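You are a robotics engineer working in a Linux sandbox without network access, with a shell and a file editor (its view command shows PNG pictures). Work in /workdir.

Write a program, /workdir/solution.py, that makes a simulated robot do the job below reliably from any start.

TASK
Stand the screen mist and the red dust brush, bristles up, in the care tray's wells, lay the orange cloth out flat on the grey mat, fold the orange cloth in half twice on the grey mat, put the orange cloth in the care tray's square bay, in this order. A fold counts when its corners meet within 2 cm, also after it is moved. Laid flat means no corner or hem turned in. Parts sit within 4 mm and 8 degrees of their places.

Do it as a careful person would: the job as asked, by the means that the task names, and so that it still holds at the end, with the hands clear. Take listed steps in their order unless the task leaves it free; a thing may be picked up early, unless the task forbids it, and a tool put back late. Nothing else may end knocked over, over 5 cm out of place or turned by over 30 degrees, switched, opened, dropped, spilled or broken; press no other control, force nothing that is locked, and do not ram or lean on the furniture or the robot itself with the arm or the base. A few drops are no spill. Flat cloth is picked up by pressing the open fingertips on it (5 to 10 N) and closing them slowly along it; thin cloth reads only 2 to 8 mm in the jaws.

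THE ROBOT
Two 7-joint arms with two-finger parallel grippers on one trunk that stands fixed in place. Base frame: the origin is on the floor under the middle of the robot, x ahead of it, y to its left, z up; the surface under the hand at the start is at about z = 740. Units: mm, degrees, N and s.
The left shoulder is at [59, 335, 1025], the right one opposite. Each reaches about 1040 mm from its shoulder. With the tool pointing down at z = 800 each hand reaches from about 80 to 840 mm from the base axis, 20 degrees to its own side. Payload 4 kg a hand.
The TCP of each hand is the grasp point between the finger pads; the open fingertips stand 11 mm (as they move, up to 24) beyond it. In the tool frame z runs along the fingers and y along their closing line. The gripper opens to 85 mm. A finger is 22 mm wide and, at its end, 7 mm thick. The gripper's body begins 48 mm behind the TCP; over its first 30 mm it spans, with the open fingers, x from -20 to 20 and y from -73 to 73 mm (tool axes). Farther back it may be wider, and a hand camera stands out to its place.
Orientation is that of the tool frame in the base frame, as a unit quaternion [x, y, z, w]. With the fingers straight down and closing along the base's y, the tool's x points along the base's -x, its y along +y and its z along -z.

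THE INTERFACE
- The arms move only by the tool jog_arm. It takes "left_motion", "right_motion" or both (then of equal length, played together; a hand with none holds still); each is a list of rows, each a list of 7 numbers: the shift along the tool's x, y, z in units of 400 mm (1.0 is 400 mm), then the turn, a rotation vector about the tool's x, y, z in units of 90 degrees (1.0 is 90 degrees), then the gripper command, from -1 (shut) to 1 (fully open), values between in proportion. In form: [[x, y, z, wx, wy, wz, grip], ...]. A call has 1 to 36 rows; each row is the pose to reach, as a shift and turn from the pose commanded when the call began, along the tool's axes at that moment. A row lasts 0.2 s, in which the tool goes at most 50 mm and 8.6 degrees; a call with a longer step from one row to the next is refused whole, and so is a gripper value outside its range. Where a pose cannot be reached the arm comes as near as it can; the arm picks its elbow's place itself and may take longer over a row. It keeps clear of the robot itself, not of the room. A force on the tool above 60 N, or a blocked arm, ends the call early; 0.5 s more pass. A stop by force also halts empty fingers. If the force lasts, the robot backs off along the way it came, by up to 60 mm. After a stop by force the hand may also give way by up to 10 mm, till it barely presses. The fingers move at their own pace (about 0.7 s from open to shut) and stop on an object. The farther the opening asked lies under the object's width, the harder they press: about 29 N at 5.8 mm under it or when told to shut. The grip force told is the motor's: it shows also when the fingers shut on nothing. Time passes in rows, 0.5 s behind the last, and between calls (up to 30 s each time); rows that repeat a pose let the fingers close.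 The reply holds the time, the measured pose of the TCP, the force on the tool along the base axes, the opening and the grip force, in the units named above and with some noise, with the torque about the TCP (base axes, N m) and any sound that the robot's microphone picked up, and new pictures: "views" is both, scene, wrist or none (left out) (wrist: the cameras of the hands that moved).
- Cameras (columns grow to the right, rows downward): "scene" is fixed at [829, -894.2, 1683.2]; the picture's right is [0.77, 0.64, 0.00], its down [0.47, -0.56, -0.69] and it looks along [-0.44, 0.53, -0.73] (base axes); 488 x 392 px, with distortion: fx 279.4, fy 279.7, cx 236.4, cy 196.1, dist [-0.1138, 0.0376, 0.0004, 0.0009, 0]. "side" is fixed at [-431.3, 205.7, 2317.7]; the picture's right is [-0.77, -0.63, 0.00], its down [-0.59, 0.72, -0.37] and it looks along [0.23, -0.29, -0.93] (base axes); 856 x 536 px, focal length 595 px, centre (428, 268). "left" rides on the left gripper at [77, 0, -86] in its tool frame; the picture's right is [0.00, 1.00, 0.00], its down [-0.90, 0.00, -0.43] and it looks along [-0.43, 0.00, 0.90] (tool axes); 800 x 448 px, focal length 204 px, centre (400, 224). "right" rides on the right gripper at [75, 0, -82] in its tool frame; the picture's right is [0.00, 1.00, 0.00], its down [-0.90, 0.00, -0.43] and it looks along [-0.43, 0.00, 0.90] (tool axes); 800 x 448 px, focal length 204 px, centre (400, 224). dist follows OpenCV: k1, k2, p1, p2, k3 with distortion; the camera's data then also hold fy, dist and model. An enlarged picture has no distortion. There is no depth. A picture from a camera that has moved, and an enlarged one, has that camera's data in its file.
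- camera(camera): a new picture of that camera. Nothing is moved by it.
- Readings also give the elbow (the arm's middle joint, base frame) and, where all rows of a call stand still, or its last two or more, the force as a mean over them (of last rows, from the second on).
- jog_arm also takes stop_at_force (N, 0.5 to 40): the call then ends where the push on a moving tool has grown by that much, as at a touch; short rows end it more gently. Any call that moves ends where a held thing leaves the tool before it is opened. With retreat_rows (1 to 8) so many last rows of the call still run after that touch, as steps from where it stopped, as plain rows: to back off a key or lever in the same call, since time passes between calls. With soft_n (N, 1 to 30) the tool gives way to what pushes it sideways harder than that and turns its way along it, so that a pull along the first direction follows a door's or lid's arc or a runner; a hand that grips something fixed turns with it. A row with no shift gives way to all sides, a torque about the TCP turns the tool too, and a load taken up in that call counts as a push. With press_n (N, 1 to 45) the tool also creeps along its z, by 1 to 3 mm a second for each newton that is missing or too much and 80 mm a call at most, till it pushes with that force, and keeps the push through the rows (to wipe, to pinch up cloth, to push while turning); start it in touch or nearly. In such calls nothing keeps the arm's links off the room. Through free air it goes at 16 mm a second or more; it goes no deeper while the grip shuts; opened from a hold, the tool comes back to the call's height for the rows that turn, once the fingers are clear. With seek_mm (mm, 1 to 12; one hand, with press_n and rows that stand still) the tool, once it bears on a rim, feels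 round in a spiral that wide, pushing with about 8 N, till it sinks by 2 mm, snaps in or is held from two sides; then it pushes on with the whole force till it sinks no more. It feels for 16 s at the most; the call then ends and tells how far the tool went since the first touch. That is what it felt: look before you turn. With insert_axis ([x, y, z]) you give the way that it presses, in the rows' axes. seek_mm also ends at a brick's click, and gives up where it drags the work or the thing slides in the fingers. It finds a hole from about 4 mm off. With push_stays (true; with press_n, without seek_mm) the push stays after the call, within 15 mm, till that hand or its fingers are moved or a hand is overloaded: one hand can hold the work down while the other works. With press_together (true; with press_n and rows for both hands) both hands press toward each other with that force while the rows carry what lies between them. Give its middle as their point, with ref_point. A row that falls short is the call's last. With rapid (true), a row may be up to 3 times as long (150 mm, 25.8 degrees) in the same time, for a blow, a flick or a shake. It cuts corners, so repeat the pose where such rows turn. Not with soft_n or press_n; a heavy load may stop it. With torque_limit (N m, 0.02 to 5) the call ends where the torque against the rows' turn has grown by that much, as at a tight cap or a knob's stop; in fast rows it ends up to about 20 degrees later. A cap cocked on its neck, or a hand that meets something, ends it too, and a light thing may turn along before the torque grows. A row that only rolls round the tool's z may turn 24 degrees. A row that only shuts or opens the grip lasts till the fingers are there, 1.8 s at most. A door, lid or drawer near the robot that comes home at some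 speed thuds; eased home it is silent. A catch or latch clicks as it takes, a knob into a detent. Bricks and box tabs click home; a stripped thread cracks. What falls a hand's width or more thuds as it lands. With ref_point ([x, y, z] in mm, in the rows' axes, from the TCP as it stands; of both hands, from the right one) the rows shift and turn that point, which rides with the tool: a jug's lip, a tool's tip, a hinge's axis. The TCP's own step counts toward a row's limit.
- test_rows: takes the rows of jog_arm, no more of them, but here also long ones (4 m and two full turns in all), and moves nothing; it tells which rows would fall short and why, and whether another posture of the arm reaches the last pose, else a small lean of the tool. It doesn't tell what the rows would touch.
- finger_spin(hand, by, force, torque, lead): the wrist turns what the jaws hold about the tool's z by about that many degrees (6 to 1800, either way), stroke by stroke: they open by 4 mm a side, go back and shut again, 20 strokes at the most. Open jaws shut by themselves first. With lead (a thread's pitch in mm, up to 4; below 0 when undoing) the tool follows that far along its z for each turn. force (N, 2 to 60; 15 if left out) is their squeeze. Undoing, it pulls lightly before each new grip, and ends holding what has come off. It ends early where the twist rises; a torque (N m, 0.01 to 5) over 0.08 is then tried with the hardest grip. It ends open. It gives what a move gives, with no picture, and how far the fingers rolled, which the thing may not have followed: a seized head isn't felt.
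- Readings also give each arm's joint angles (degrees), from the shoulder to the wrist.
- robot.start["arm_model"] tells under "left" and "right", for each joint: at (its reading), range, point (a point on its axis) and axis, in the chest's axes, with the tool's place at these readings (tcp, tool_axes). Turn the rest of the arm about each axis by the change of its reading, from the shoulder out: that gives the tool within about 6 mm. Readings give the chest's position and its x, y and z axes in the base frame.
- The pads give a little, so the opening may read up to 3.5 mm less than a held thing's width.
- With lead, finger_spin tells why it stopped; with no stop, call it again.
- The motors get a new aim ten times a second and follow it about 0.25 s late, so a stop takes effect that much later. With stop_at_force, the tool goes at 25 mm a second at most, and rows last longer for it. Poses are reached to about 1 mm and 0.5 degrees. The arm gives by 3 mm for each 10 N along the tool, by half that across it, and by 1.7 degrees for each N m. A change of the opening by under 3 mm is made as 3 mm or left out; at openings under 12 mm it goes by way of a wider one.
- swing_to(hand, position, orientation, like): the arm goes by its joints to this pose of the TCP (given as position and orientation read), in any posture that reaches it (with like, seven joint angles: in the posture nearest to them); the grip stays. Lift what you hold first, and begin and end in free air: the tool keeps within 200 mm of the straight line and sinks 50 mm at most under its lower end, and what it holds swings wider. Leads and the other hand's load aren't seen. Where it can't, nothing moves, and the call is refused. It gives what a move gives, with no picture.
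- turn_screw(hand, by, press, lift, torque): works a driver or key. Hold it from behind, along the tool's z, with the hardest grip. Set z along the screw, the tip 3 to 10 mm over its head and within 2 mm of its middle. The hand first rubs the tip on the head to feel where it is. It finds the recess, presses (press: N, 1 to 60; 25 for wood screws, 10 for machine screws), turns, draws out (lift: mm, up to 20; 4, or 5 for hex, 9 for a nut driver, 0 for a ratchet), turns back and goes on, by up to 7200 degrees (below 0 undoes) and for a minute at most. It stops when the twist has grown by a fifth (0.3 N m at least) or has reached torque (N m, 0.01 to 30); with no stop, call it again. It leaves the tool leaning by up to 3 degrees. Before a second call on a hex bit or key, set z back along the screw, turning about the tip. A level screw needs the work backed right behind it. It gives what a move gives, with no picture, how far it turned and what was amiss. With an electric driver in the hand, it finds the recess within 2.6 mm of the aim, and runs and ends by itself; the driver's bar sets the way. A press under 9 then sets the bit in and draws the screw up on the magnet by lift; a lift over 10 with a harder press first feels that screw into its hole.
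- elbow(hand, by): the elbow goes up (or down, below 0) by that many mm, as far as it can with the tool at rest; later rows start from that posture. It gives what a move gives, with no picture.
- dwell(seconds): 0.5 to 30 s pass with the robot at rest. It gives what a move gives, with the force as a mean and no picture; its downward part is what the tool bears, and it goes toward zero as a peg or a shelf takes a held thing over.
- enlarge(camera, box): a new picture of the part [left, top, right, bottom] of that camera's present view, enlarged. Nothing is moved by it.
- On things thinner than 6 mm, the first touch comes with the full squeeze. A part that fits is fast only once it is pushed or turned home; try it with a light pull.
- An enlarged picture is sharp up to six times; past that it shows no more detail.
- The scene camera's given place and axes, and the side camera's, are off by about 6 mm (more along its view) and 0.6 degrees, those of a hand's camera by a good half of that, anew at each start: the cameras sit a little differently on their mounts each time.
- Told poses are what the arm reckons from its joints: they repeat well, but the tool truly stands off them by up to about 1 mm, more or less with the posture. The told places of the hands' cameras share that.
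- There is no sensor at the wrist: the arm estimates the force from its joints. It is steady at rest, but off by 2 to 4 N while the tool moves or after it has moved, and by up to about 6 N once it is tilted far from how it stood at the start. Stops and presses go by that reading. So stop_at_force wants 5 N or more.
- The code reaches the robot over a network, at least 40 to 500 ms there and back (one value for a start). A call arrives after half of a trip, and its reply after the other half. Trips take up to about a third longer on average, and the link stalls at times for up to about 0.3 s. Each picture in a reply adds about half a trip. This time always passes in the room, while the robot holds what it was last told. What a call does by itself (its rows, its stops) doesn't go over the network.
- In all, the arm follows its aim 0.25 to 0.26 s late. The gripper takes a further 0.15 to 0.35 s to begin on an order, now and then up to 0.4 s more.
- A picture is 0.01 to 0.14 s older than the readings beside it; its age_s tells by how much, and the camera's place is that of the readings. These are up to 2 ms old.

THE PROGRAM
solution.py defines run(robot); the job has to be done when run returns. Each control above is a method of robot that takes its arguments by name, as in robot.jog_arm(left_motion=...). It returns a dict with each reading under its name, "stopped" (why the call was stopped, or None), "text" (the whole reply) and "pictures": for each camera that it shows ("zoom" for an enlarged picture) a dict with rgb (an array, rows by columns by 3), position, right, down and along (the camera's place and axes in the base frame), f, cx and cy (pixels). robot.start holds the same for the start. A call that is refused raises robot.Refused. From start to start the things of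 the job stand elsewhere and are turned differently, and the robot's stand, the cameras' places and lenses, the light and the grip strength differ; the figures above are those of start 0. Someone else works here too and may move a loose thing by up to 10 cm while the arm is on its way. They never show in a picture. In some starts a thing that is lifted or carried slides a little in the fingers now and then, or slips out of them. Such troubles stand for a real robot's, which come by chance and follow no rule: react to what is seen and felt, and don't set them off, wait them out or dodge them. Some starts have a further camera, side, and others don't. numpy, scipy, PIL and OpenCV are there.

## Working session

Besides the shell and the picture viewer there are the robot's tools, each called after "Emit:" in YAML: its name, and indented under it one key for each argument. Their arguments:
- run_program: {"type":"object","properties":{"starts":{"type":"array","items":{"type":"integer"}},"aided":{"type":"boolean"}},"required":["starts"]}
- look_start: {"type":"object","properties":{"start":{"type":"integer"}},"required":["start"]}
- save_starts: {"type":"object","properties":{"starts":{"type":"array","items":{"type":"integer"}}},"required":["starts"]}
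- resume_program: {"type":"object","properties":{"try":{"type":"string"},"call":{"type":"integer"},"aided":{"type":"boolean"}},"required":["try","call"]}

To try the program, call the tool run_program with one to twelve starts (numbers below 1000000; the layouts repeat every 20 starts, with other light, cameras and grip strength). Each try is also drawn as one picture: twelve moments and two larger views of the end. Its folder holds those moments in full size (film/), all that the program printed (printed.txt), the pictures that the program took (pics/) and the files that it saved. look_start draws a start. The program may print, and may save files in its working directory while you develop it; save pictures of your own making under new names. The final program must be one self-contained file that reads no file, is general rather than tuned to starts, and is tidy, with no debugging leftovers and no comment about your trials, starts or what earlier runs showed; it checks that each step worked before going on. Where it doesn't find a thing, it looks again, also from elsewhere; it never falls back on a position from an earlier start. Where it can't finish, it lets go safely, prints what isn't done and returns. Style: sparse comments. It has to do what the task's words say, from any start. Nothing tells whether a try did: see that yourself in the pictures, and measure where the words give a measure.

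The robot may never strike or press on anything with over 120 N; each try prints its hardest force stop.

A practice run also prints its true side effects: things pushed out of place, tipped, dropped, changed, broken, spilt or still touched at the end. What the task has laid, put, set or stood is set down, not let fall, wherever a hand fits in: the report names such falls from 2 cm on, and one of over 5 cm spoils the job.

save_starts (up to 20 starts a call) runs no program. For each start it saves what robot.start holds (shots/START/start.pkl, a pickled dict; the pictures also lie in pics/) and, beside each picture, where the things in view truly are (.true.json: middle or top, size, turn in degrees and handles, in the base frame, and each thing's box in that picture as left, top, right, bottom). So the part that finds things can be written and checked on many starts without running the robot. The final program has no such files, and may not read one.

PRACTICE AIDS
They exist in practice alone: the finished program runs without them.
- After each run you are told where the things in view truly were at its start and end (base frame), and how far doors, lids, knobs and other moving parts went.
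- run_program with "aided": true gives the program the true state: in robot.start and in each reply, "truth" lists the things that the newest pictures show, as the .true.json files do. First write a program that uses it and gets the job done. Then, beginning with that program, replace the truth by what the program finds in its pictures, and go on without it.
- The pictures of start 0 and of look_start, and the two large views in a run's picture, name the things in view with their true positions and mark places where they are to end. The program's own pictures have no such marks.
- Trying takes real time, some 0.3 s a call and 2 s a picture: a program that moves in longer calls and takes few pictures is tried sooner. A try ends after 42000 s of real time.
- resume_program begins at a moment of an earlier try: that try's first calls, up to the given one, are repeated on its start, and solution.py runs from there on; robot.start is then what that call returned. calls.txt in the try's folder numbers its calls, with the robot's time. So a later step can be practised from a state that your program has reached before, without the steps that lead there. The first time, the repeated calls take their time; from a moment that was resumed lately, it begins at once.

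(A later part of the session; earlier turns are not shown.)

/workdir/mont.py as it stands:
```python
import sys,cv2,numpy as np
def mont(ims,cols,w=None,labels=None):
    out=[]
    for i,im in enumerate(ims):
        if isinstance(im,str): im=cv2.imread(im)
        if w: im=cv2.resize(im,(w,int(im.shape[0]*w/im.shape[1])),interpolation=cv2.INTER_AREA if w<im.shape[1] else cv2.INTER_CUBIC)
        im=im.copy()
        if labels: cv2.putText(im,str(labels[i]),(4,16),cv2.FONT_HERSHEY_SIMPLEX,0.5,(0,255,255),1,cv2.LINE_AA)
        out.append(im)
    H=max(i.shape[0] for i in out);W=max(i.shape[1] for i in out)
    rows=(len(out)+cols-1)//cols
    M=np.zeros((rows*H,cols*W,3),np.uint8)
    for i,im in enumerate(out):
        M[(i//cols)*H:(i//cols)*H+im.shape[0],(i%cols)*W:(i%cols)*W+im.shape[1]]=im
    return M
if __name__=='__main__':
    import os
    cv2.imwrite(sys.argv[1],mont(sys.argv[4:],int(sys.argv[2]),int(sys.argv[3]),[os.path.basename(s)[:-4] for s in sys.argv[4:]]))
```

```bash
cd /workdir; cat > src/base.py <<'E'
import cv2
import numpy as np
from scipy import ndimage, optimize
from scipy.spatial.transform import Rotation

HANDS = ("left", "right")
SIDE = {"left": 1.0, "right": -1.0}
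UP = np.array([0.0, 0.0, 1.0])


def vec(*a):
    return np.array(a, float)


def norm(v):
    return float(np.linalg.norm(v))


def unit(v):
    return np.asarray(v, float) / max(norm(v), 1e-9)


def at(xy, z):
    return vec(xy[0], xy[1], z)


def heading(v):
    return float(np.degrees(np.arctan2(v[1], v[0])))


def toward(angle):
    return vec(np.cos(np.radians(angle)), np.sin(np.radians(angle)))


def wrap(angle, period=360.0):
    return (angle + period / 2) % period - period / 2


def turn_of(tilt):
    """Tool rotation for (yaw, pitch, roll); all zero is fingers down with the camera on the far side."""
    yaw, pitch, roll = (tuple(tilt) + (0.0, 0.0))[:3]
    return Rotation.from_euler("ZXY", [yaw, roll, -pitch], degrees=True) * Rotation.from_euler("x", np.pi)


def tilt_of(rotation):
    yaw, roll, pitch = (rotation * Rotation.from_euler("x", np.pi)).as_euler("ZXY", degrees=True)
    return vec(yaw, -pitch, roll)


class Arm:
    """Kinematics of one arm, from the model that the robot gives."""

    def __init__(self, start, hand):
        model = start["arm_model"][hand]
        chest, axes = np.array(start["chest position"]), np.array(start["chest axes"])
        self.zero = np.array(model["at"])
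        self.range = np.array(model["range"])
        self.points = np.array(model["point"]) @ axes + chest
        self.axes = np.array(model["axis"]) @ axes
        self.tcp = np.array(model["tcp"]) @ axes + chest
        self.tool = (np.array(model["tool_axes"]) @ axes).T
        self.shoulder = self.points[1]
        self.length = norm(self.points[3] - self.points[1]) + norm(self.points[5] - self.points[3])
        self.hand_length = norm(self.tcp - self.points[5])
        self.home = vec(0, 25, 0, 90, 0, 65, 0)

    def forward(self, joints):
        p, tool = self.tcp, self.tool
        turns = Rotation.from_rotvec(self.axes * (joints - self.zero)[:, None], degrees=True).as_matrix()
        for point, turn in zip(self.points[::-1], turns[::-1]):
            p, tool = point + turn @ (p - point), turn @ tool
        return p, tool

    def posture(self, p, tilt):
        """Joint angles near the home posture for a pose, and the miss in mm."""
        goal = turn_of(tilt).as_matrix()

        def miss(q):
            tcp, tool = self.forward(q)
            return np.r_[tcp - p, 200 * (tool - goal).ravel(), 0.02 * (q - self.home)]

        fit = optimize.least_squares(miss, self.home, bounds=(self.range[:, 0] + 2, self.range[:, 1] - 2), max_nfev=40)
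        return fit.x, norm(fit.fun[:12])

    def slack(self, p, tilt):
        """How much farther the arm could stretch at this pose."""
        return self.length - norm(p - turn_of(tilt).apply([0, 0, self.hand_length]) - self.shoulder)


class Rig:
    """Moves the hands to poses in the base frame and keeps the newest readings."""

    def __init__(self, robot):
        self.robot = robot
        self.now = dict(robot.start)
        self.arms = {h: Arm(robot.start, h) for h in HANDS}
        self.opening = {h: 0.0 if self.now[h + "_grip_force"] > 5 else min(85.0, self.width(h)) for h in HANDS}

    def call(self, name, **kw):
        reply = getattr(self.robot, name)(**kw)
        self.now.update(reply)
        return reply

    def pos(self, h):
        return np.array(self.now[h + "_position"], float)

    def rot(self, h):
        return Rotation.from_quat(self.now[h + "_orientation"])

    def tilt(self, h):
        return tilt_of(self.rot(h))

    def width(self, h):
        return self.now[h + "_grip_width"]

    def force(self, h):
        return np.array(self.now[h + "_contact_force"], float)

    def swing(self, h, p, tilt):
        joints, _ = self.arms[h].posture(p, tilt)
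        try:
            self.call("swing_to", hand=h, position=p.tolist(), orientation=turn_of(tilt).as_quat().tolist(),
                      like=joints.tolist())
        except self.robot.Refused:
            return False
        return norm(self.pos(h) - p) < 20

    def plan(self, paths, step, turn):
        """Cuts paths of (position, tilt, opening) into rows that the hands play together; None keeps a value."""
        last = {h: (self.pos(h), self.tilt(h), self.opening[h]) for h in paths}
        out = {h: [] for h in paths}
        for i in range(max(len(path) for path in paths.values())):
            goal, count = {}, 1
            for h, path in paths.items():
                p, tilt, w = (tuple(path[min(i, len(path) - 1)]) + (None, None))[:3]
                p = last[h][0] if p is None else p
                tilt = last[h][1] if tilt is None else np.r_[tilt, 0, 0][:3]
                goal[h] = (p, tilt, last[h][2] if w is None else w)
                change = np.abs(tilt - last[h][1])
                count = max(count, norm(p - last[h][0]) / step, (np.hypot(*change[:2]) + change[2]) / turn)
            shares = np.linspace(0, 1, int(np.ceil(count)) + 1)[1:]
            for h in paths:
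                (p0, t0, _), (p1, t1, w) = last[h], goal[h]
                out[h] += [(p0 + (p1 - p0) * s, t0 + (t1 - t0) * s, w) for s in shares]
            last = goal
        return out

    def run(self, paths, step=48.0, turn=8.2, hold=0, **kw):
        """Plays the paths; tells whether every hand got to the end of its own."""
        plan = {h: rows + rows[-1:] * hold for h, rows in self.plan(paths, step, turn).items()}
        for i in range(0, len(next(iter(plan.values()))), 36):
            motions = {}
            for h, rows in plan.items():
                p0, back = self.pos(h), self.rot(h).inv()
                motions[h + "_motion"] = [np.r_[back.apply(p - p0) / 400,
                                                (back * turn_of(tilt)).as_rotvec(degrees=True) / 90,
                                                np.clip(w / 42.5 - 1, -1, 1)].tolist()
                                          for p, tilt, w in rows[i:i + 36]]
            try:
                reply = self.call("jog_arm", **motions, **kw)
            except self.robot.Refused:
                return False
            arrived = not reply["stopped"]
            for h, rows in plan.items():
                p, tilt, self.opening[h] = rows[i:i + 36][-1]
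                off = np.degrees((self.rot(h).inv() * turn_of(tilt)).magnitude())
                arrived &= "press_n" in kw or (norm(self.pos(h) - p) < 8 and off < 4)
            if not arrived:
                return False
        return True

    def go(self, h, p=None, tilt=None, w=None, **kw):
        return self.run({h: [(p, tilt, w)]}, **kw)
E
cat > src/dev.py <<'E'

import time as _time, pickle as _pickle
T0=_time.time()
def log(*a):
    with open('log.txt','a') as f: print(*a,file=f)
def cloth_truth(g):
    for t in g.now.get('truth') or []:
        if t['name'] == 'orange cloth':
            return t
def rep(g, tag):
    t = cloth_truth(g)
    log(f"[{tag}] t={g.now['time_s']} real={_time.time()-T0:.0f}", g.now.get('stopped') or '')
    for h in HANDS:
        log('    ', h[0], np.round(g.pos(h)).astype(int).tolist(), np.round(g.tilt(h)).astype(int).tolist(), 'w', g.width(h), 'F', g.force(h).tolist(), 'j', np.round(g.now[h+'_joint angles']).astype(int).tolist())
    if t: log('     cloth', np.array(t.get('own_corners')).astype(int).tolist(), t.get('lies_open'), t.get('top_z'))
    for l in g.now.get('text','').split('\n'):
        if 'reach' in l or 'sound' in l: log('     !!', l)
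_N=[0]
def keep(g, tag, pic):
    _N[0]+=1
    d=dict(pic); ok,buf=cv2.imencode('.png',pic['rgb'][:,:,::-1]); d['rgb']=buf
    d['now']={k:v for k,v in g.now.items() if k not in('pictures','text')}
    _pickle.dump(d,open(f'k{_N[0]:03d}_{tag}.pkl','wb'))
    return pic
def snap(g,h,tag):
    return keep(g,tag+'_'+h,g.call('camera',camera=h)['pictures'][h])
def project(pic,P):
    d=np.asarray(P,float)-pic['position']
    return np.stack([pic['cx']+pic['f']*(d@pic['right'])/(d@pic['along']),pic['cy']+pic['f']*(d@pic['down'])/(d@pic['along'])],-1)
def zsnap(g,h,tag,pic,pts):
    uv=project(pic,pts); lo=np.clip(uv.min(0),0,[800,448]); hi=np.clip(uv.max(0),0,[800,448])
    return keep(g,tag+'_z'+h,g.call('enlarge',camera=h,box=[int(v) for v in (*lo,*hi)])['pictures']['zoom'])
def box3(c,r,zs=(740,)):
    return [vec(c[0]+a*r[0],c[1]+b*r[1],z) for a in(-1,1) for b in(-1,1) for z in zs]
def tip(w):
    return 24 - 57 + np.sqrt(57 ** 2 - (w / 2 - 6) ** 2)
E
python3 - <<'E'
import pickle
L=[]
for s in range(20):
    d=pickle.load(open(f'shots/{s}/start.pkl','rb')); L.append(d['left_position'])
open('src/dev.py','a').write(f'''
_LP={L}
def start_index(robot):
    return int(np.argmin(np.linalg.norm(np.array(_LP)-np.array(robot.start['left_position']),axis=1)))
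''')
E
python3 - <<'E'
exec(open('/workdir/src/base.py').read())
import pickle,time
d=pickle.load(open('/workdir/shots/0/start.pkl','rb'))
d8=pickle.load(open('/workdir/shots/8/start.pkl','rb'))
for h in HANDS:
    a=Arm(d,h); print(a.length,a.hand_length,a.shoulder)
    print(a.forward(np.array(d8[h+'_joint angles'])), d8[h+'_position'])
    t=time.time()
    for p,tl in [((480,230*SIDE[h],1050),(0,10)),((840,370*SIDE[h],820),(0,30)),((340,220*SIDE[h],780),(0,30)),((340,220*SIDE[h],780),(0,0)),((840,-50*SIDE[h],764),(-20*SIDE[h],30))]:
        q,m=a.posture(vec(*p),tl); print(p,tl,q.round(),round(m,1),round(a.slack(vec(*p),tl)))
    print(time.time()-t, tilt_of(turn_of((30,100,10))))
E
cat > src/exp4.py <<'E'

def run(robot):
    g = Rig(robot)
    T = {t['name']: t for t in robot.start['truth']}
    mat=np.array(T['grey mat']['top']); tray=np.array(T['care tray']['centre']); cen=np.array(T['orange cloth']['centre'])
    mist=np.array(T['screen mist']['centre']); br=np.array(T['red dust brush']['centre'])
    for h in HANDS:
        ok=g.swing(h, vec(470,260*SIDE[h],1080),(0,15)); rep(g,f'swing {ok}')
    pl=snap(g,'left','survey'); pr=snap(g,'right','survey')
    mid=(mist+br)/2
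    ok=g.run({'right':[(at(cen,980)-[40,0,0],(0,10))],'left':[(at(mid,920)-[40,0,0],(0,10))]}); rep(g,f'over {ok}')
    pl=snap(g,'left','items'); pr=snap(g,'right','heap')
    zsnap(g,'right','heap',pr,box3(cen,(120,140),(740,800)))
    zsnap(g,'left','items',pl,box3(mid,(50,100),(740,830)))
    ok=g.run({'left':[(at(tray,900)+[40,0,0],(0,28))]}); rep(g,f'tray {ok}')
    pl=snap(g,'left','tray')
    zsnap(g,'left','tray',pl,box3(tray+[100,0,0],(45,110),(770,)))
E
cat src/base.py src/dev.py src/exp4.py > solution.py
```

```text
735.275755147067 309.5003231016601 [  58.66592  335.32348 1025.     ]
(array([ 474.0576573 ,  265.82006606, 1056.79726839]), array([[-1.00000073e+00, -1.31767839e-04,  2.18568997e-04],
       [-1.30994237e-04,  1.00000044e+00,  3.35637550e-04],
       [-2.19032817e-04,  3.36208786e-04, -1.00000066e+00]])) [474.1, 265.2, 1056.4]
(480, 230.0, 1050) (0, 10) [ 11.  11.  -5.  95.   4.  65. -17.] 0.0 230
(840, 370.0, 820) (0, 30) [-5. 58. -2. 63. -1. 29.  5.] 0.0 105
(340, 220.0, 780) (0, 30) [  -5.   75.  -86.  143.   97.   97. -139.] 52.4 562
(340, 220.0, 780) (0, 0) [ 23.  30.   3. 133.  -5.  17. -16.] 0.0 424
(840, -50.0, 764) (-20.0, 30) [28. 77.  3. 28.  2. 45. -9.] 0.0 18
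0.10811638832092285 [ 30. 100.  10.]
735.293213581004 309.5002100161174 [  58.03396 -334.77688 1025.     ]
(array([ 446.02848201, -111.62200233, 1064.16810299]), array([[-9.99999910e-01,  5.05432960e-04, -7.02661515e-04],
       [ 5.05536279e-04,  1.00000008e+00,  6.68568874e-05],
       [ 7.02815226e-04,  6.63017013e-05, -9.99999921e-01]])) [445.9, -111.7, 1064.2]
(480, -230.0, 1050) (0, 10) [ 11.  11.  -5.  95.   4.  65. -17.] 0.0 230
(840, -370.0, 820) (0, 30) [-5. 58. -2. 63. -1. 29.  5.] 0.0 104
(340, -220.0, 780) (0, 30) [  -5.   75.  -85.  143.   97.   97. -139.] 52.7 562
(340, -220.0, 780) (0, 0) [ 23.  30.   3. 133.  -5.  17. -16.] 0.0 424
(840, 50.0, 764) (20.0, 30) [28. 77.  3. 28.  2. 45. -9.] 0.0 17
0.099639892578125 [ 30. 100.  10.]
```

Emit:
run_program:
  starts: [4,6,7,8,9,10,11,12,14,15,16,19]
  aided: true

```text
start 4: the program ran to its end; ended at 25 s after 12 calls; force stops 0; side effects: none; picture: runs/005_start4/film.png
truly, at the start (base frame, mm): screen mist middle [401.0, 405.0, 785.0], turned -83.0 degrees; red dust brush middle [393.0, 336.0, 768.0], turned 152.0 degrees; orange cloth middle [470.0, -209.0, 763.0], its own corners [[468.0, -224.0, 742.0], [460.0, -310.0, 741.0], [470.0, -178.0, 783.0], [483.0, -108.0, 741.0]], 22% lying open; grey mat top [568.0, 55.0, 740.0], turned -90.0 degrees; care tray's square bay top [557.0, 365.0, 744.0], turned -90.0 degrees; care tray middle [588.0, 365.0, 755.0], turned -90.0 degrees; white charging lead middle [667.0, -310.0, 742.0]
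truly, at the end (base frame, mm): screen mist middle [401.0, 405.0, 785.0], turned -83.0 degrees; red dust brush middle [393.0, 336.0, 768.0], turned 152.0 degrees; orange cloth middle [470.0, -209.0, 763.0], its own corners [[468.0, -224.0, 742.0], [460.0, -310.0, 741.0], [470.0, -178.0, 783.0], [483.0, -108.0, 741.0]], 22% lying open; grey mat top [568.0, 55.0, 740.0], turned -90.0 degrees; care tray's square bay top [557.0, 365.0, 744.0], turned -90.0 degrees; care tray middle [588.0, 365.0, 755.0], turned -90.0 degrees; white charging lead middle [667.0, -310.0, 742.0]; black charging lead middle [667.0, -434.0, 742.0]; small flat plug middle [766.0, -284.0, 744.0], turned -90.0 degrees; wide plug middle [767.0, -336.0, 744.0], turned -90.0 degrees

start 6: the program ran to its end; ended at 23 s after 12 calls; force stops 0; side effects: none; picture: runs/005_start6/film.png
truly, at the start (base frame, mm): screen mist middle [343.0, 343.0, 785.0], turned -81.0 degrees; red dust brush middle [344.0, 250.0, 768.0], turned -147.0 degrees; orange cloth middle [411.0, -296.0, 762.0], its own corners [[423.0, -301.0, 741.0], [411.0, -393.0, 741.0], [399.0, -279.0, 807.0], [459.0, -199.0, 741.0]], 24% lying open; grey mat top [518.0, 5.0, 740.0], turned -90.0 degrees; care tray's square bay top [507.0, 315.0, 744.0], turned -90.0 degrees; care tray middle [538.0, 315.0, 755.0], turned -90.0 degrees; white charging lead middle [617.0, -360.0, 742.0]
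truly, at the end (base frame, mm): screen mist middle [343.0, 343.0, 785.0], turned -81.0 degrees; red dust brush middle [344.0, 250.0, 768.0], turned -147.0 degrees; orange cloth middle [411.0, -296.0, 762.0], its own corners [[423.0, -301.0, 741.0], [411.0, -393.0, 741.0], [399.0, -279.0, 807.0], [459.0, -199.0, 741.0]], 24% lying open; grey mat top [518.0, 5.0, 740.0], turned -90.0 degrees; care tray's square bay top [507.0, 315.0, 744.0], turned -90.0 degrees; care tray middle [538.0, 315.0, 755.0], turned -90.0 degrees; white charging lead middle [617.0, -360.0, 742.0]; black charging lead middle [617.0, -484.0, 742.0]; small flat plug middle [716.0, -334.0, 744.0], turned -90.0 degrees; wide plug middle [717.0, -386.0, 744.0], turned -90.0 degrees

start 7: the program ran to its end; ended at 24 s after 12 calls; force stops 0; side effects: none; picture: runs/005_start7/film.png
truly, at the start (base frame, mm): screen mist middle [444.0, 254.0, 785.0], turned 36.0 degrees; red dust brush middle [468.0, 188.0, 768.0], turned 24.0 degrees; orange cloth middle [524.0, -261.0, 758.0], its own corners [[550.0, -269.0, 749.0], [546.0, -350.0, 741.0], [525.0, -241.0, 768.0], [588.0, -169.0, 741.0]], 29% lying open; grey mat top [618.0, -45.0, 740.0], turned -90.0 degrees; care tray's square bay top [607.0, 265.0, 744.0], turned -90.0 degrees; care tray middle [638.0, 265.0, 755.0], turned -90.0 degrees; white charging lead middle [717.0, -410.0, 742.0]
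truly, at the end (base frame, mm): screen mist middle [444.0, 254.0, 785.0], turned 36.0 degrees; red dust brush middle [468.0, 188.0, 768.0], turned 24.0 degrees; orange cloth middle [524.0, -261.0, 758.0], its own corners [[550.0, -269.0, 749.0], [546.0, -350.0, 741.0], [525.0, -241.0, 768.0], [588.0, -169.0, 741.0]], 29% lying open; grey mat top [618.0, -45.0, 740.0], turned -90.0 degrees; care tray's square bay top [607.0, 265.0, 744.0], turned -90.0 degrees; care tray middle [638.0, 265.0, 755.0], turned -90.0 degrees; white charging lead middle [717.0, -410.0, 742.0]; small flat plug middle [816.0, -384.0, 744.0], turned -90.0 degrees; black charging lead middle [718.0, -534.0, 742.0]; wide plug middle [817.0, -436.0, 744.0], turned -90.0 degrees

start 8: the program ran to its end; ended at 22 s after 12 calls; force stops 0; side effects: none; picture: runs/005_start8/film.png
truly, at the start (base frame, mm): screen mist middle [463.0, 374.0, 785.0], turned 45.0 degrees; red dust brush middle [436.0, 273.0, 768.0], turned -87.0 degrees; orange cloth middle [511.0, -223.0, 764.0], its own corners [[523.0, -224.0, 741.0], [524.0, -322.0, 741.0], [491.0, -205.0, 803.0], [552.0, -113.0, 745.0]], 24% lying open; grey mat top [618.0, 55.0, 740.0], turned -90.0 degrees; care tray's square bay top [607.0, 365.0, 744.0], turned -90.0 degrees; care tray middle [638.0, 365.0, 755.0], turned -90.0 degrees
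truly, at the end (base frame, mm): screen mist middle [463.0, 374.0, 785.0], turned 45.0 degrees; red dust brush middle [436.0, 273.0, 768.0], turned -87.0 degrees; orange cloth middle [511.0, -223.0, 764.0], its own corners [[523.0, -224.0, 741.0], [524.0, -322.0, 741.0], [491.0, -205.0, 803.0], [552.0, -113.0, 745.0]], 24% lying open; grey mat top [618.0, 55.0, 740.0], turned -90.0 degrees; care tray's square bay top [607.0, 365.0, 744.0], turned -90.0 degrees; care tray middle [638.0, 365.0, 755.0], turned -90.0 degrees; white charging lead middle [717.0, -310.0, 742.0]; black charging lead middle [717.0, -434.0, 742.0]; small flat plug middle [816.0, -284.0, 744.0], turned -90.0 degrees; wide plug middle [817.0, -336.0, 744.0], turned -90.0 degrees

start 9: the program ran to its end; ended at 27 s after 12 calls; force stops 0; side effects: none; picture: runs/005_start9/film.png
truly, at the start (base frame, mm): screen mist middle [444.0, 399.0, 785.0], turned 167.0 degrees; red dust brush middle [454.0, 322.0, 768.0], turned 31.0 degrees; orange cloth middle [538.0, -207.0, 761.0], its own corners [[560.0, -211.0, 741.0], [552.0, -297.0, 741.0], [541.0, -199.0, 783.0], [603.0, -125.0, 741.0]], 25% lying open; grey mat top [618.0, 55.0, 740.0], turned -90.0 degrees; care tray's square bay top [607.0, 365.0, 744.0], turned -90.0 degrees; care tray middle [638.0, 365.0, 755.0], turned -90.0 degrees; white charging lead middle [717.0, -310.0, 742.0]; small flat plug middle [816.0, -284.0, 744.0], turned -90.0 degrees; black charging lead middle [717.0, -434.0, 742.0]; wide plug middle [817.0, -336.0, 744.0], turned -90.0 degrees
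truly, at the end (base frame, mm): screen mist middle [444.0, 399.0, 785.0], turned 167.0 degrees; red dust brush middle [454.0, 322.0, 768.0], turned 31.0 degrees; orange cloth middle [538.0, -207.0, 761.0], its own corners [[560.0, -211.0, 741.0], [552.0, -297.0, 741.0], [541.0, -199.0, 783.0], [603.0, -125.0, 741.0]], 25% lying open; grey mat top [618.0, 55.0, 740.0], turned -90.0 degrees; care tray's square bay top [607.0, 365.0, 744.0], turned -90.0 degrees; care tray middle [638.0, 365.0, 755.0], turned -90.0 degrees; white charging lead middle [717.0, -310.0, 742.0]; black charging lead middle [717.0, -434.0, 742.0]; small flat plug middle [816.0, -284.0, 744.0], turned -90.0 degrees; wide plug middle [817.0, -336.0, 744.0], turned -90.0 degrees; round pin plug middle [820.0, -408.0, 744.0], turned -90.0 degrees

start 10: the program ran to its end; ended at 22 s after 12 calls; force stops 0; side effects: none; picture: runs/005_start10/film.png
truly, at the start (base frame, mm): screen mist middle [450.0, 443.0, 785.0], turned -98.0 degrees; red dust brush middle [473.0, 342.0, 768.0], turned -94.0 degrees; orange cloth middle [500.0, -145.0, 760.0], its own corners [[501.0, -141.0, 741.0], [475.0, -230.0, 741.0], [453.0, -176.0, 778.0], [569.0, -111.0, 743.0]], 24% lying open; grey mat top [618.0, 105.0, 740.0], turned -90.0 degrees; care tray's square bay top [607.0, 415.0, 744.0], turned -90.0 degrees; care tray middle [638.0, 415.0, 755.0], turned -90.0 degrees; white charging lead middle [717.0, -260.0, 742.0]
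truly, at the end (base frame, mm): screen mist middle [450.0, 443.0, 785.0], turned -98.0 degrees; red dust brush middle [473.0, 342.0, 768.0], turned -94.0 degrees; orange cloth middle [500.0, -145.0, 760.0], its own corners [[501.0, -141.0, 741.0], [475.0, -230.0, 741.0], [453.0, -176.0, 778.0], [569.0, -111.0, 743.0]], 24% lying open; grey mat top [618.0, 105.0, 740.0], turned -90.0 degrees; care tray's square bay top [607.0, 415.0, 744.0], turned -90.0 degrees; care tray middle [638.0, 415.0, 755.0], turned -90.0 degrees; white charging lead middle [717.0, -260.0, 742.0]; black charging lead middle [717.0, -384.0, 742.0]

start 11: the program ran to its end; ended at 24 s after 12 calls; force stops 0; side effects: none; picture: runs/005_start11/film.png
truly, at the start (base frame, mm): screen mist middle [463.0, 385.0, 785.0], turned -91.0 degrees; red dust brush middle [453.0, 301.0, 768.0], turned -123.0 degrees; orange cloth middle [516.0, -228.0, 765.0], its own corners [[563.0, -239.0, 741.0], [578.0, -310.0, 742.0], [523.0, -186.0, 792.0], [517.0, -140.0, 748.0]], 25% lying open; grey mat top [618.0, 55.0, 740.0], turned -90.0 degrees; care tray's square bay top [607.0, 365.0, 744.0], turned -90.0 degrees; care tray middle [638.0, 365.0, 755.0], turned -90.0 degrees
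truly, at the end (base frame, mm): screen mist middle [463.0, 385.0, 785.0], turned -91.0 degrees; red dust brush middle [453.0, 301.0, 768.0], turned -123.0 degrees; orange cloth middle [516.0, -228.0, 765.0], its own corners [[563.0, -239.0, 741.0], [578.0, -310.0, 742.0], [523.0, -186.0, 792.0], [517.0, -140.0, 748.0]], 25% lying open; grey mat top [618.0, 55.0, 740.0], turned -90.0 degrees; care tray's square bay top [607.0, 365.0, 744.0], turned -90.0 degrees; care tray middle [638.0, 365.0, 755.0], turned -90.0 degrees; white charging lead middle [717.0, -310.0, 742.0]; black charging lead middle [717.0, -434.0, 742.0]; small flat plug middle [816.0, -284.0, 744.0], turned -90.0 degrees; wide plug middle [817.0, -336.0, 744.0], turned -90.0 degrees

start 12: the program ran to its end; ended at 24 s after 12 calls; force stops 0; side effects: none; picture: runs/005_start12/film.png
truly, at the start (base frame, mm): screen mist middle [416.0, 326.0, 785.0], turned -89.0 degrees; red dust brush middle [416.0, 279.0, 768.0], turned -179.0 degrees; orange cloth middle [482.0, -245.0, 763.0], its own corners [[487.0, -262.0, 741.0], [497.0, -355.0, 741.0], [460.0, -214.0, 783.0], [496.0, -135.0, 741.0]], 23% lying open; grey mat top [568.0, 5.0, 740.0], turned -90.0 degrees; care tray's square bay top [557.0, 315.0, 744.0], turned -90.0 degrees; care tray middle [588.0, 315.0, 755.0], turned -90.0 degrees; white charging lead middle [667.0, -360.0, 742.0]
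truly, at the end (base frame, mm): screen mist middle [416.0, 326.0, 785.0], turned -89.0 degrees; red dust brush middle [416.0, 279.0, 768.0], turned -179.0 degrees; orange cloth middle [482.0, -245.0, 763.0], its own corners [[487.0, -262.0, 741.0], [497.0, -355.0, 741.0], [460.0, -214.0, 783.0], [496.0, -135.0, 741.0]], 23% lying open; grey mat top [568.0, 5.0, 740.0], turned -90.0 degrees; care tray's square bay top [557.0, 315.0, 744.0], turned -90.0 degrees; care tray middle [588.0, 315.0, 755.0], turned -90.0 degrees; white charging lead middle [667.0, -360.0, 742.0]; black charging lead middle [668.0, -484.0, 742.0]; small flat plug middle [766.0, -334.0, 744.0], turned -90.0 degrees; wide plug middle [767.0, -386.0, 744.0], turned -90.0 degrees

start 14: the program ran to its end; ended at 23 s after 12 calls; force stops 0; side effects: none; picture: runs/005_start14/film.png
truly, at the start (base frame, mm): screen mist middle [552.0, 348.0, 785.0], turned 26.0 degrees; red dust brush middle [557.0, 263.0, 768.0], turned 119.0 degrees; orange cloth middle [627.0, -288.0, 766.0], its own corners [[624.0, -288.0, 741.0], [608.0, -381.0, 741.0], [676.0, -292.0, 782.0], [683.0, -174.0, 741.0]], 22% lying open; grey mat top [718.0, 5.0, 740.0], turned -90.0 degrees; care tray's square bay top [707.0, 315.0, 744.0], turned -90.0 degrees; care tray middle [738.0, 315.0, 755.0], turned -90.0 degrees
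truly, at the end (base frame, mm): screen mist middle [552.0, 348.0, 785.0], turned 26.0 degrees; red dust brush middle [557.0, 263.0, 768.0], turned 119.0 degrees; orange cloth middle [627.0, -288.0, 766.0], its own corners [[624.0, -288.0, 741.0], [608.0, -381.0, 741.0], [676.0, -292.0, 782.0], [683.0, -174.0, 741.0]], 22% lying open; grey mat top [718.0, 5.0, 740.0], turned -90.0 degrees; care tray's square bay top [707.0, 315.0, 744.0], turned -90.0 degrees; care tray middle [738.0, 315.0, 755.0], turned -90.0 degrees; white charging lead middle [817.0, -360.0, 742.0]; black charging lead middle [817.0, -484.0, 742.0]; small flat plug middle [916.0, -334.0, 744.0], turned -90.0 degrees; wide plug middle [917.0, -386.0, 744.0], turned -90.0 degrees; round pin plug middle [920.0, -458.0, 744.0], turned -90.0 degrees

start 15: the program ran to its end; ended at 24 s after 12 calls; force stops 0; side effects: none; picture: runs/005_start15/film.png
truly, at the start (base frame, mm): screen mist middle [563.0, 328.0, 785.0], turned -83.0 degrees; red dust brush middle [538.0, 272.0, 768.0], turned 161.0 degrees; orange cloth middle [634.0, -302.0, 761.0], its own corners [[642.0, -305.0, 741.0], [629.0, -404.0, 741.0], [652.0, -307.0, 798.0], [674.0, -178.0, 744.0]], 25% lying open; grey mat top [718.0, 5.0, 740.0], turned -90.0 degrees; care tray's square bay top [707.0, 315.0, 744.0], turned -90.0 degrees; care tray middle [738.0, 315.0, 755.0], turned -90.0 degrees
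truly, at the end (base frame, mm): screen mist middle [563.0, 328.0, 785.0], turned -83.0 degrees; red dust brush middle [538.0, 272.0, 768.0], turned 161.0 degrees; orange cloth middle [634.0, -302.0, 761.0], its own corners [[642.0, -305.0, 741.0], [629.0, -404.0, 741.0], [652.0, -307.0, 798.0], [674.0, -178.0, 744.0]], 25% lying open; grey mat top [718.0, 5.0, 740.0], turned -90.0 degrees; care tray's square bay top [707.0, 315.0, 744.0], turned -90.0 degrees; care tray middle [738.0, 315.0, 755.0], turned -90.0 degrees; white charging lead middle [817.0, -360.0, 742.0]; black charging lead middle [817.0, -484.0, 742.0]; small flat plug middle [916.0, -334.0, 744.0], turned -90.0 degrees; wide plug middle [917.0, -386.0, 744.0], turned -90.0 degrees; round pin plug middle [920.0, -458.0, 744.0], turned -90.0 degrees; white charging lead middle [817.0, -608.0, 742.0]

start 16: the program ran to its end; ended at 23 s after 12 calls; force stops 0; side effects: none; picture: runs/005_start16/film.png
truly, at the start (base frame, mm): screen mist middle [402.0, 301.0, 785.0], turned -150.0 degrees; red dust brush middle [409.0, 234.0, 768.0], turned 106.0 degrees; orange cloth middle [466.0, -328.0, 764.0], its own corners [[470.0, -333.0, 741.0], [511.0, -422.0, 741.0], [490.0, -287.0, 792.0], [457.0, -211.0, 741.0]], 23% lying open; grey mat top [568.0, -45.0, 740.0], turned -90.0 degrees; care tray's square bay top [557.0, 265.0, 744.0], turned -90.0 degrees; care tray middle [588.0, 265.0, 755.0], turned -90.0 degrees; white charging lead middle [667.0, -410.0, 742.0]; small flat plug middle [766.0, -384.0, 744.0], turned -90.0 degrees; wide plug middle [767.0, -436.0, 744.0], turned -90.0 degrees; black charging lead middle [667.0, -534.0, 742.0]; round pin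 plug middle [770.0, -508.0, 744.0], turned -90.0 degrees; silver phone middle [901.0, -405.0, 772.0], turned -90.0 degrees
truly, at the end (base frame, mm): screen mist middle [402.0, 301.0, 785.0], turned -150.0 degrees; red dust brush middle [409.0, 234.0, 768.0], turned 106.0 degrees; orange cloth middle [466.0, -328.0, 764.0], its own corners [[470.0, -333.0, 741.0], [511.0, -422.0, 741.0], [490.0, -287.0, 792.0], [457.0, -211.0, 741.0]], 23% lying open; grey mat top [568.0, -45.0, 740.0], turned -90.0 degrees; care tray's square bay top [557.0, 265.0, 744.0], turned -90.0 degrees; care tray middle [588.0, 265.0, 755.0], turned -90.0 degrees; white charging lead middle [667.0, -410.0, 742.0]; black charging lead middle [667.0, -534.0, 742.0]; small flat plug middle [766.0, -384.0, 744.0], turned -90.0 degrees; wide plug middle [767.0, -436.0, 744.0], turned -90.0 degrees

start 19: the program ran to its end; ended at 26 s after 12 calls; force stops 0; side effects: none; picture: runs/005_start19/film.png
truly, at the start (base frame, mm): screen mist middle [419.0, 437.0, 785.0], turned -11.0 degrees; red dust brush middle [418.0, 357.0, 768.0], turned -87.0 degrees; orange cloth middle [439.0, -175.0, 767.0], its own corners [[459.0, -199.0, 741.0], [444.0, -273.0, 741.0], [441.0, -148.0, 787.0], [489.0, -86.0, 741.0]], 22% lying open; grey mat top [568.0, 105.0, 740.0], turned -90.0 degrees; care tray's square bay top [557.0, 415.0, 744.0], turned -90.0 degrees; care tray middle [588.0, 415.0, 755.0], turned -90.0 degrees
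truly, at the end (base frame, mm): screen mist middle [419.0, 437.0, 785.0], turned -11.0 degrees; red dust brush middle [418.0, 357.0, 768.0], turned -87.0 degrees; orange cloth middle [439.0, -175.0, 767.0], its own corners [[459.0, -199.0, 741.0], [444.0, -273.0, 741.0], [441.0, -148.0, 787.0], [489.0, -86.0, 741.0]], 22% lying open; grey mat top [568.0, 105.0, 740.0], turned -90.0 degrees; care tray's square bay top [557.0, 415.0, 744.0], turned -90.0 degrees; care tray middle [588.0, 415.0, 755.0], turned -90.0 degrees; white charging lead middle [667.0, -260.0, 742.0]; black charging lead middle [667.0, -384.0, 742.0]; small flat plug middle [766.0, -234.0, 744.0], turned -90.0 degrees
```

```bash
cd /workdir/runs; ls 005_start4; for d in 005_start{4,8,14,19}; do echo $d; cat $d/log.txt | grep -v cloth; done
```

```text
calls.txt
film
film.png
k001_survey_left.pkl
k002_survey_right.pkl
k003_items_left.pkl
k004_heap_right.pkl
k005_heap_zright.pkl
k006_items_zleft.pkl
k007_tray_left.pkl
k008_tray_zleft.pkl
log.txt
pics
printed.txt
solution.py
005_start4
[swing True] t=8.3 real=25 
     l [470, 260, 1080] [0, 15, 0] w 85.1 F [0.7, 0.6, -0.9] j [14, 4, 2, 98, 3, 63, -13]
     r [448, -100, 1032] [180, 0, 0] w 85.1 F [-0.4, -0.2, -0.2] j [10, 23, -30, 83, 12, 77, 139]
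[swing True] t=17.0 real=49 
     l [470, 260, 1080] [0, 15, 0] w 85.1 F [0.1, 0.3, -0.8] j [14, 4, 2, 98, 3, 63, -13]
     r [470, -260, 1080] [0, 15, 0] w 85.1 F [0.4, 1.2, 0.3] j [8, 4, -4, 98, 4, 63, -13]
[over True] t=19.8 real=60 
     l [357, 372, 921] [0, 10, 0] w 85.1 F [0.0, 0.0, -0.6] j [1, 3, 11, 132, -3, 36, 13]
     r [430, -210, 980] [0, 10, 0] w 85.1 F [0.2, 1.2, -0.1] j [14, 9, -8, 110, 7, 51, -25]
[tray True] t=23.8 real=76 
     l [629, 364, 900] [0, 28, 0] w 85.1 F [0.4, 0.0, -0.5] j [-2, 29, 4, 106, -15, 18, 19]
     r [430, -209, 980] [0, 10, 0] w 85.1 F [0.8, 0.2, -0.3] j [14, 9, -8, 110, 7, 51, -26]
005_start8
[swing True] t=7.9 real=24 
     l [470, 260, 1080] [0, 15, 0] w 85.3 F [-0.3, -3.2, 1.5] j [10, 4, -2, 98, 3, 63, -13]
     r [446, -112, 1064] [-180, 0, 0] w 85.3 F [0.1, -1.3, 0.1] j [9, 21, -30, 80, 10, 82, 141]
[swing True] t=16.5 real=48 
     l [470, 260, 1080] [0, 15, 0] w 85.3 F [-0.1, -2.7, 0.8] j [10, 4, -2, 98, 3, 63, -13]
     r [470, -260, 1080] [0, 15, 0] w 85.3 F [1.2, -0.7, 0.9] j [10, 4, -2, 98, 4, 64, -13]
[over True] t=18.3 real=56 
     l [409, 325, 920] [0, 10, 0] w 85.3 F [0.9, -1.3, 0.5] j [2, 9, 2, 124, 0, 37, 0]
     r [471, -222, 980] [0, 10, 0] w 85.3 F [-1.2, -0.6, 1.8] j [13, 13, -4, 105, 5, 52, -20]
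[tray True] t=21.1 real=67 
     l [679, 365, 899] [0, 28, 0] w 85.3 F [-0.4, -1.7, 2.4] j [-6, 34, -3, 96, -1, 23, 5]
     r [471, -223, 980] [0, 10, 0] w 85.3 F [0.2, -1.2, 1.1] j [13, 13, -4, 105, 5, 52, -20]
005_start14
[swing True] t=9.8 real=25 
     l [471, 260, 1080] [0, 15, 0] w 85.2 F [0.5, 1.6, -0.3] j [8, 4, -4, 98, 4, 63, -14]
     r [508, -193, 1051] [-180, 0, 0] w 85.2 F [0.7, -0.6, 0.4] j [-13, 30, -50, 76, 23, 84, 144]
[swing True] t=18.4 real=49 
     l [470, 260, 1080] [0, 15, 0] w 85.2 F [-0.3, 1.5, 0.4] j [8, 4, -4, 98, 4, 63, -14]
     r [470, -260, 1080] [0, 15, 0] w 85.2 F [-0.3, 1.0, -1.4] j [2, 5, -10, 97, 5, 64, -14]
[over True] t=20.2 real=56 
     l [514, 305, 920] [0, 10, 0] w 85.2 F [0.4, -0.7, -0.8] j [2, 21, -2, 106, 1, 42, -4]
     r [588, -288, 981] [0, 10, 0] w 85.2 F [0.6, 0.9, 0.0] j [3, 26, -3, 86, 3, 58, -6]
[tray True] t=22.8 real=67 
     l [778, 314, 899] [0, 28, 0] w 85.2 F [0.6, 1.7, 0.1] j [1, 45, 0, 73, 2, 34, -3]
     r [587, -288, 980] [0, 10, 0] w 85.2 F [0.6, 1.1, -1.1] j [3, 26, -3, 86, 2, 58, -6]
005_start19
[swing True] t=7.2 real=19 
     l [470, 260, 1080] [0, 15, 0] w 85.2 F [1.0, 1.5, -2.0] j [13, 4, 1, 98, 3, 63, -12]
     r [376, -16, 1054] [-180, 0, 0] w 85.2 F [-0.4, -0.1, -0.5] j [43, 19, -3, 82, 1, 79, 134]
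[swing True] t=15.8 real=44 
     l [470, 260, 1080] [0, 15, 0] w 85.2 F [0.2, 1.1, -1.6] j [13, 4, 1, 98, 3, 63, -12]
     r [470, -260, 1080] [0, 15, 0] w 85.2 F [-0.6, -0.4, -0.7] j [13, 4, 1, 98, 4, 64, -13]
[over True] t=19.7 real=58 
     l [380, 397, 920] [0, 10, 0] w 85.2 F [-0.1, 0.3, -1.4] j [-9, 6, 6, 128, -5, 37, 18]
     r [399, -175, 980] [0, 10, 0] w 85.2 F [-1.1, -1.2, -0.8] j [17, 8, -12, 113, 8, 51, -34]
[tray True] t=24.3 real=74 
     l [629, 414, 901] [0, 28, 0] w 85.2 F [-0.7, -0.4, -0.3] j [-12, 29, -1, 105, -15, 19, 25]
     r [399, -175, 980] [0, 10, 0] w 85.2 F [-0.9, -1.3, -0.4] j [17, 8, -12, 113, 8, 51, -34]
```

```bash
cd /workdir; cat > kv.py <<'E'
import pickle,glob,cv2,numpy as np,re,sys
from mont import mont
def load(f):
    d=pickle.load(open(f,'rb')); d['bgr']=cv2.imdecode(d['rgb'],1); d['rgb']=np.ascontiguousarray(d['bgr'][:,:,::-1]); d['file']=f; return d
def files(pat):
    return sorted(glob.glob('/workdir/runs/'+pat),key=lambda f:(int(re.search(r'runs/(\d+)',f)[1]),int(re.search(r'start(\d+)',f)[1]),f))
def proj(pic,P):
    d=np.asarray(P,float)-pic['position']
    return np.stack([pic['cx']+pic['f']*(d@pic['right'])/(d@pic['along']),pic['cy']+pic['f']*(d@pic['down'])/(d@pic['along'])],-1)
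def truth(d,name='orange cloth'):
    for t in d['now'].get('truth') or []:
        if t['name']==name: return t
def marked(d):
    im=d['bgr'].copy(); t=truth(d)
    if t:
        for i,(u,v) in enumerate(proj(d,t['own_corners'])):
            if abs(u)<5000 and abs(v)<5000:
                cv2.circle(im,(int(u),int(v)),7,(255,255,0),1); cv2.putText(im,str(i),(int(u)+8,int(v)),0,0.6,(255,255,0),2)
    return im
def label(f): return re.search(r'start(\d+)',f)[1]+' '+f.split('/')[-1][1:-4]
if __name__=='__main__':
    fs=[]
    for p in sys.argv[3:]: fs+=files(p)
    if len(sys.argv)>4: fs=sorted(fs,key=lambda f:(int(re.search(r'runs/(\d+)',f)[1]),int(re.search(r'start(\d+)',f)[1]),f))
    cv2.imwrite('/workdir/tmp/a.png',mont([marked(load(f)) for f in fs],int(sys.argv[1]),int(sys.argv[2]),[label(f) for f in fs]))
E
python3 - <<'E'
from kv import *
fs=files('005_*/k005*')
cv2.imwrite('tmp/a.png',mont([marked(load(f))[:,130:670] for f in fs],4,460,[label(f) for f in fs]))
E
```

```text
(no output)
```

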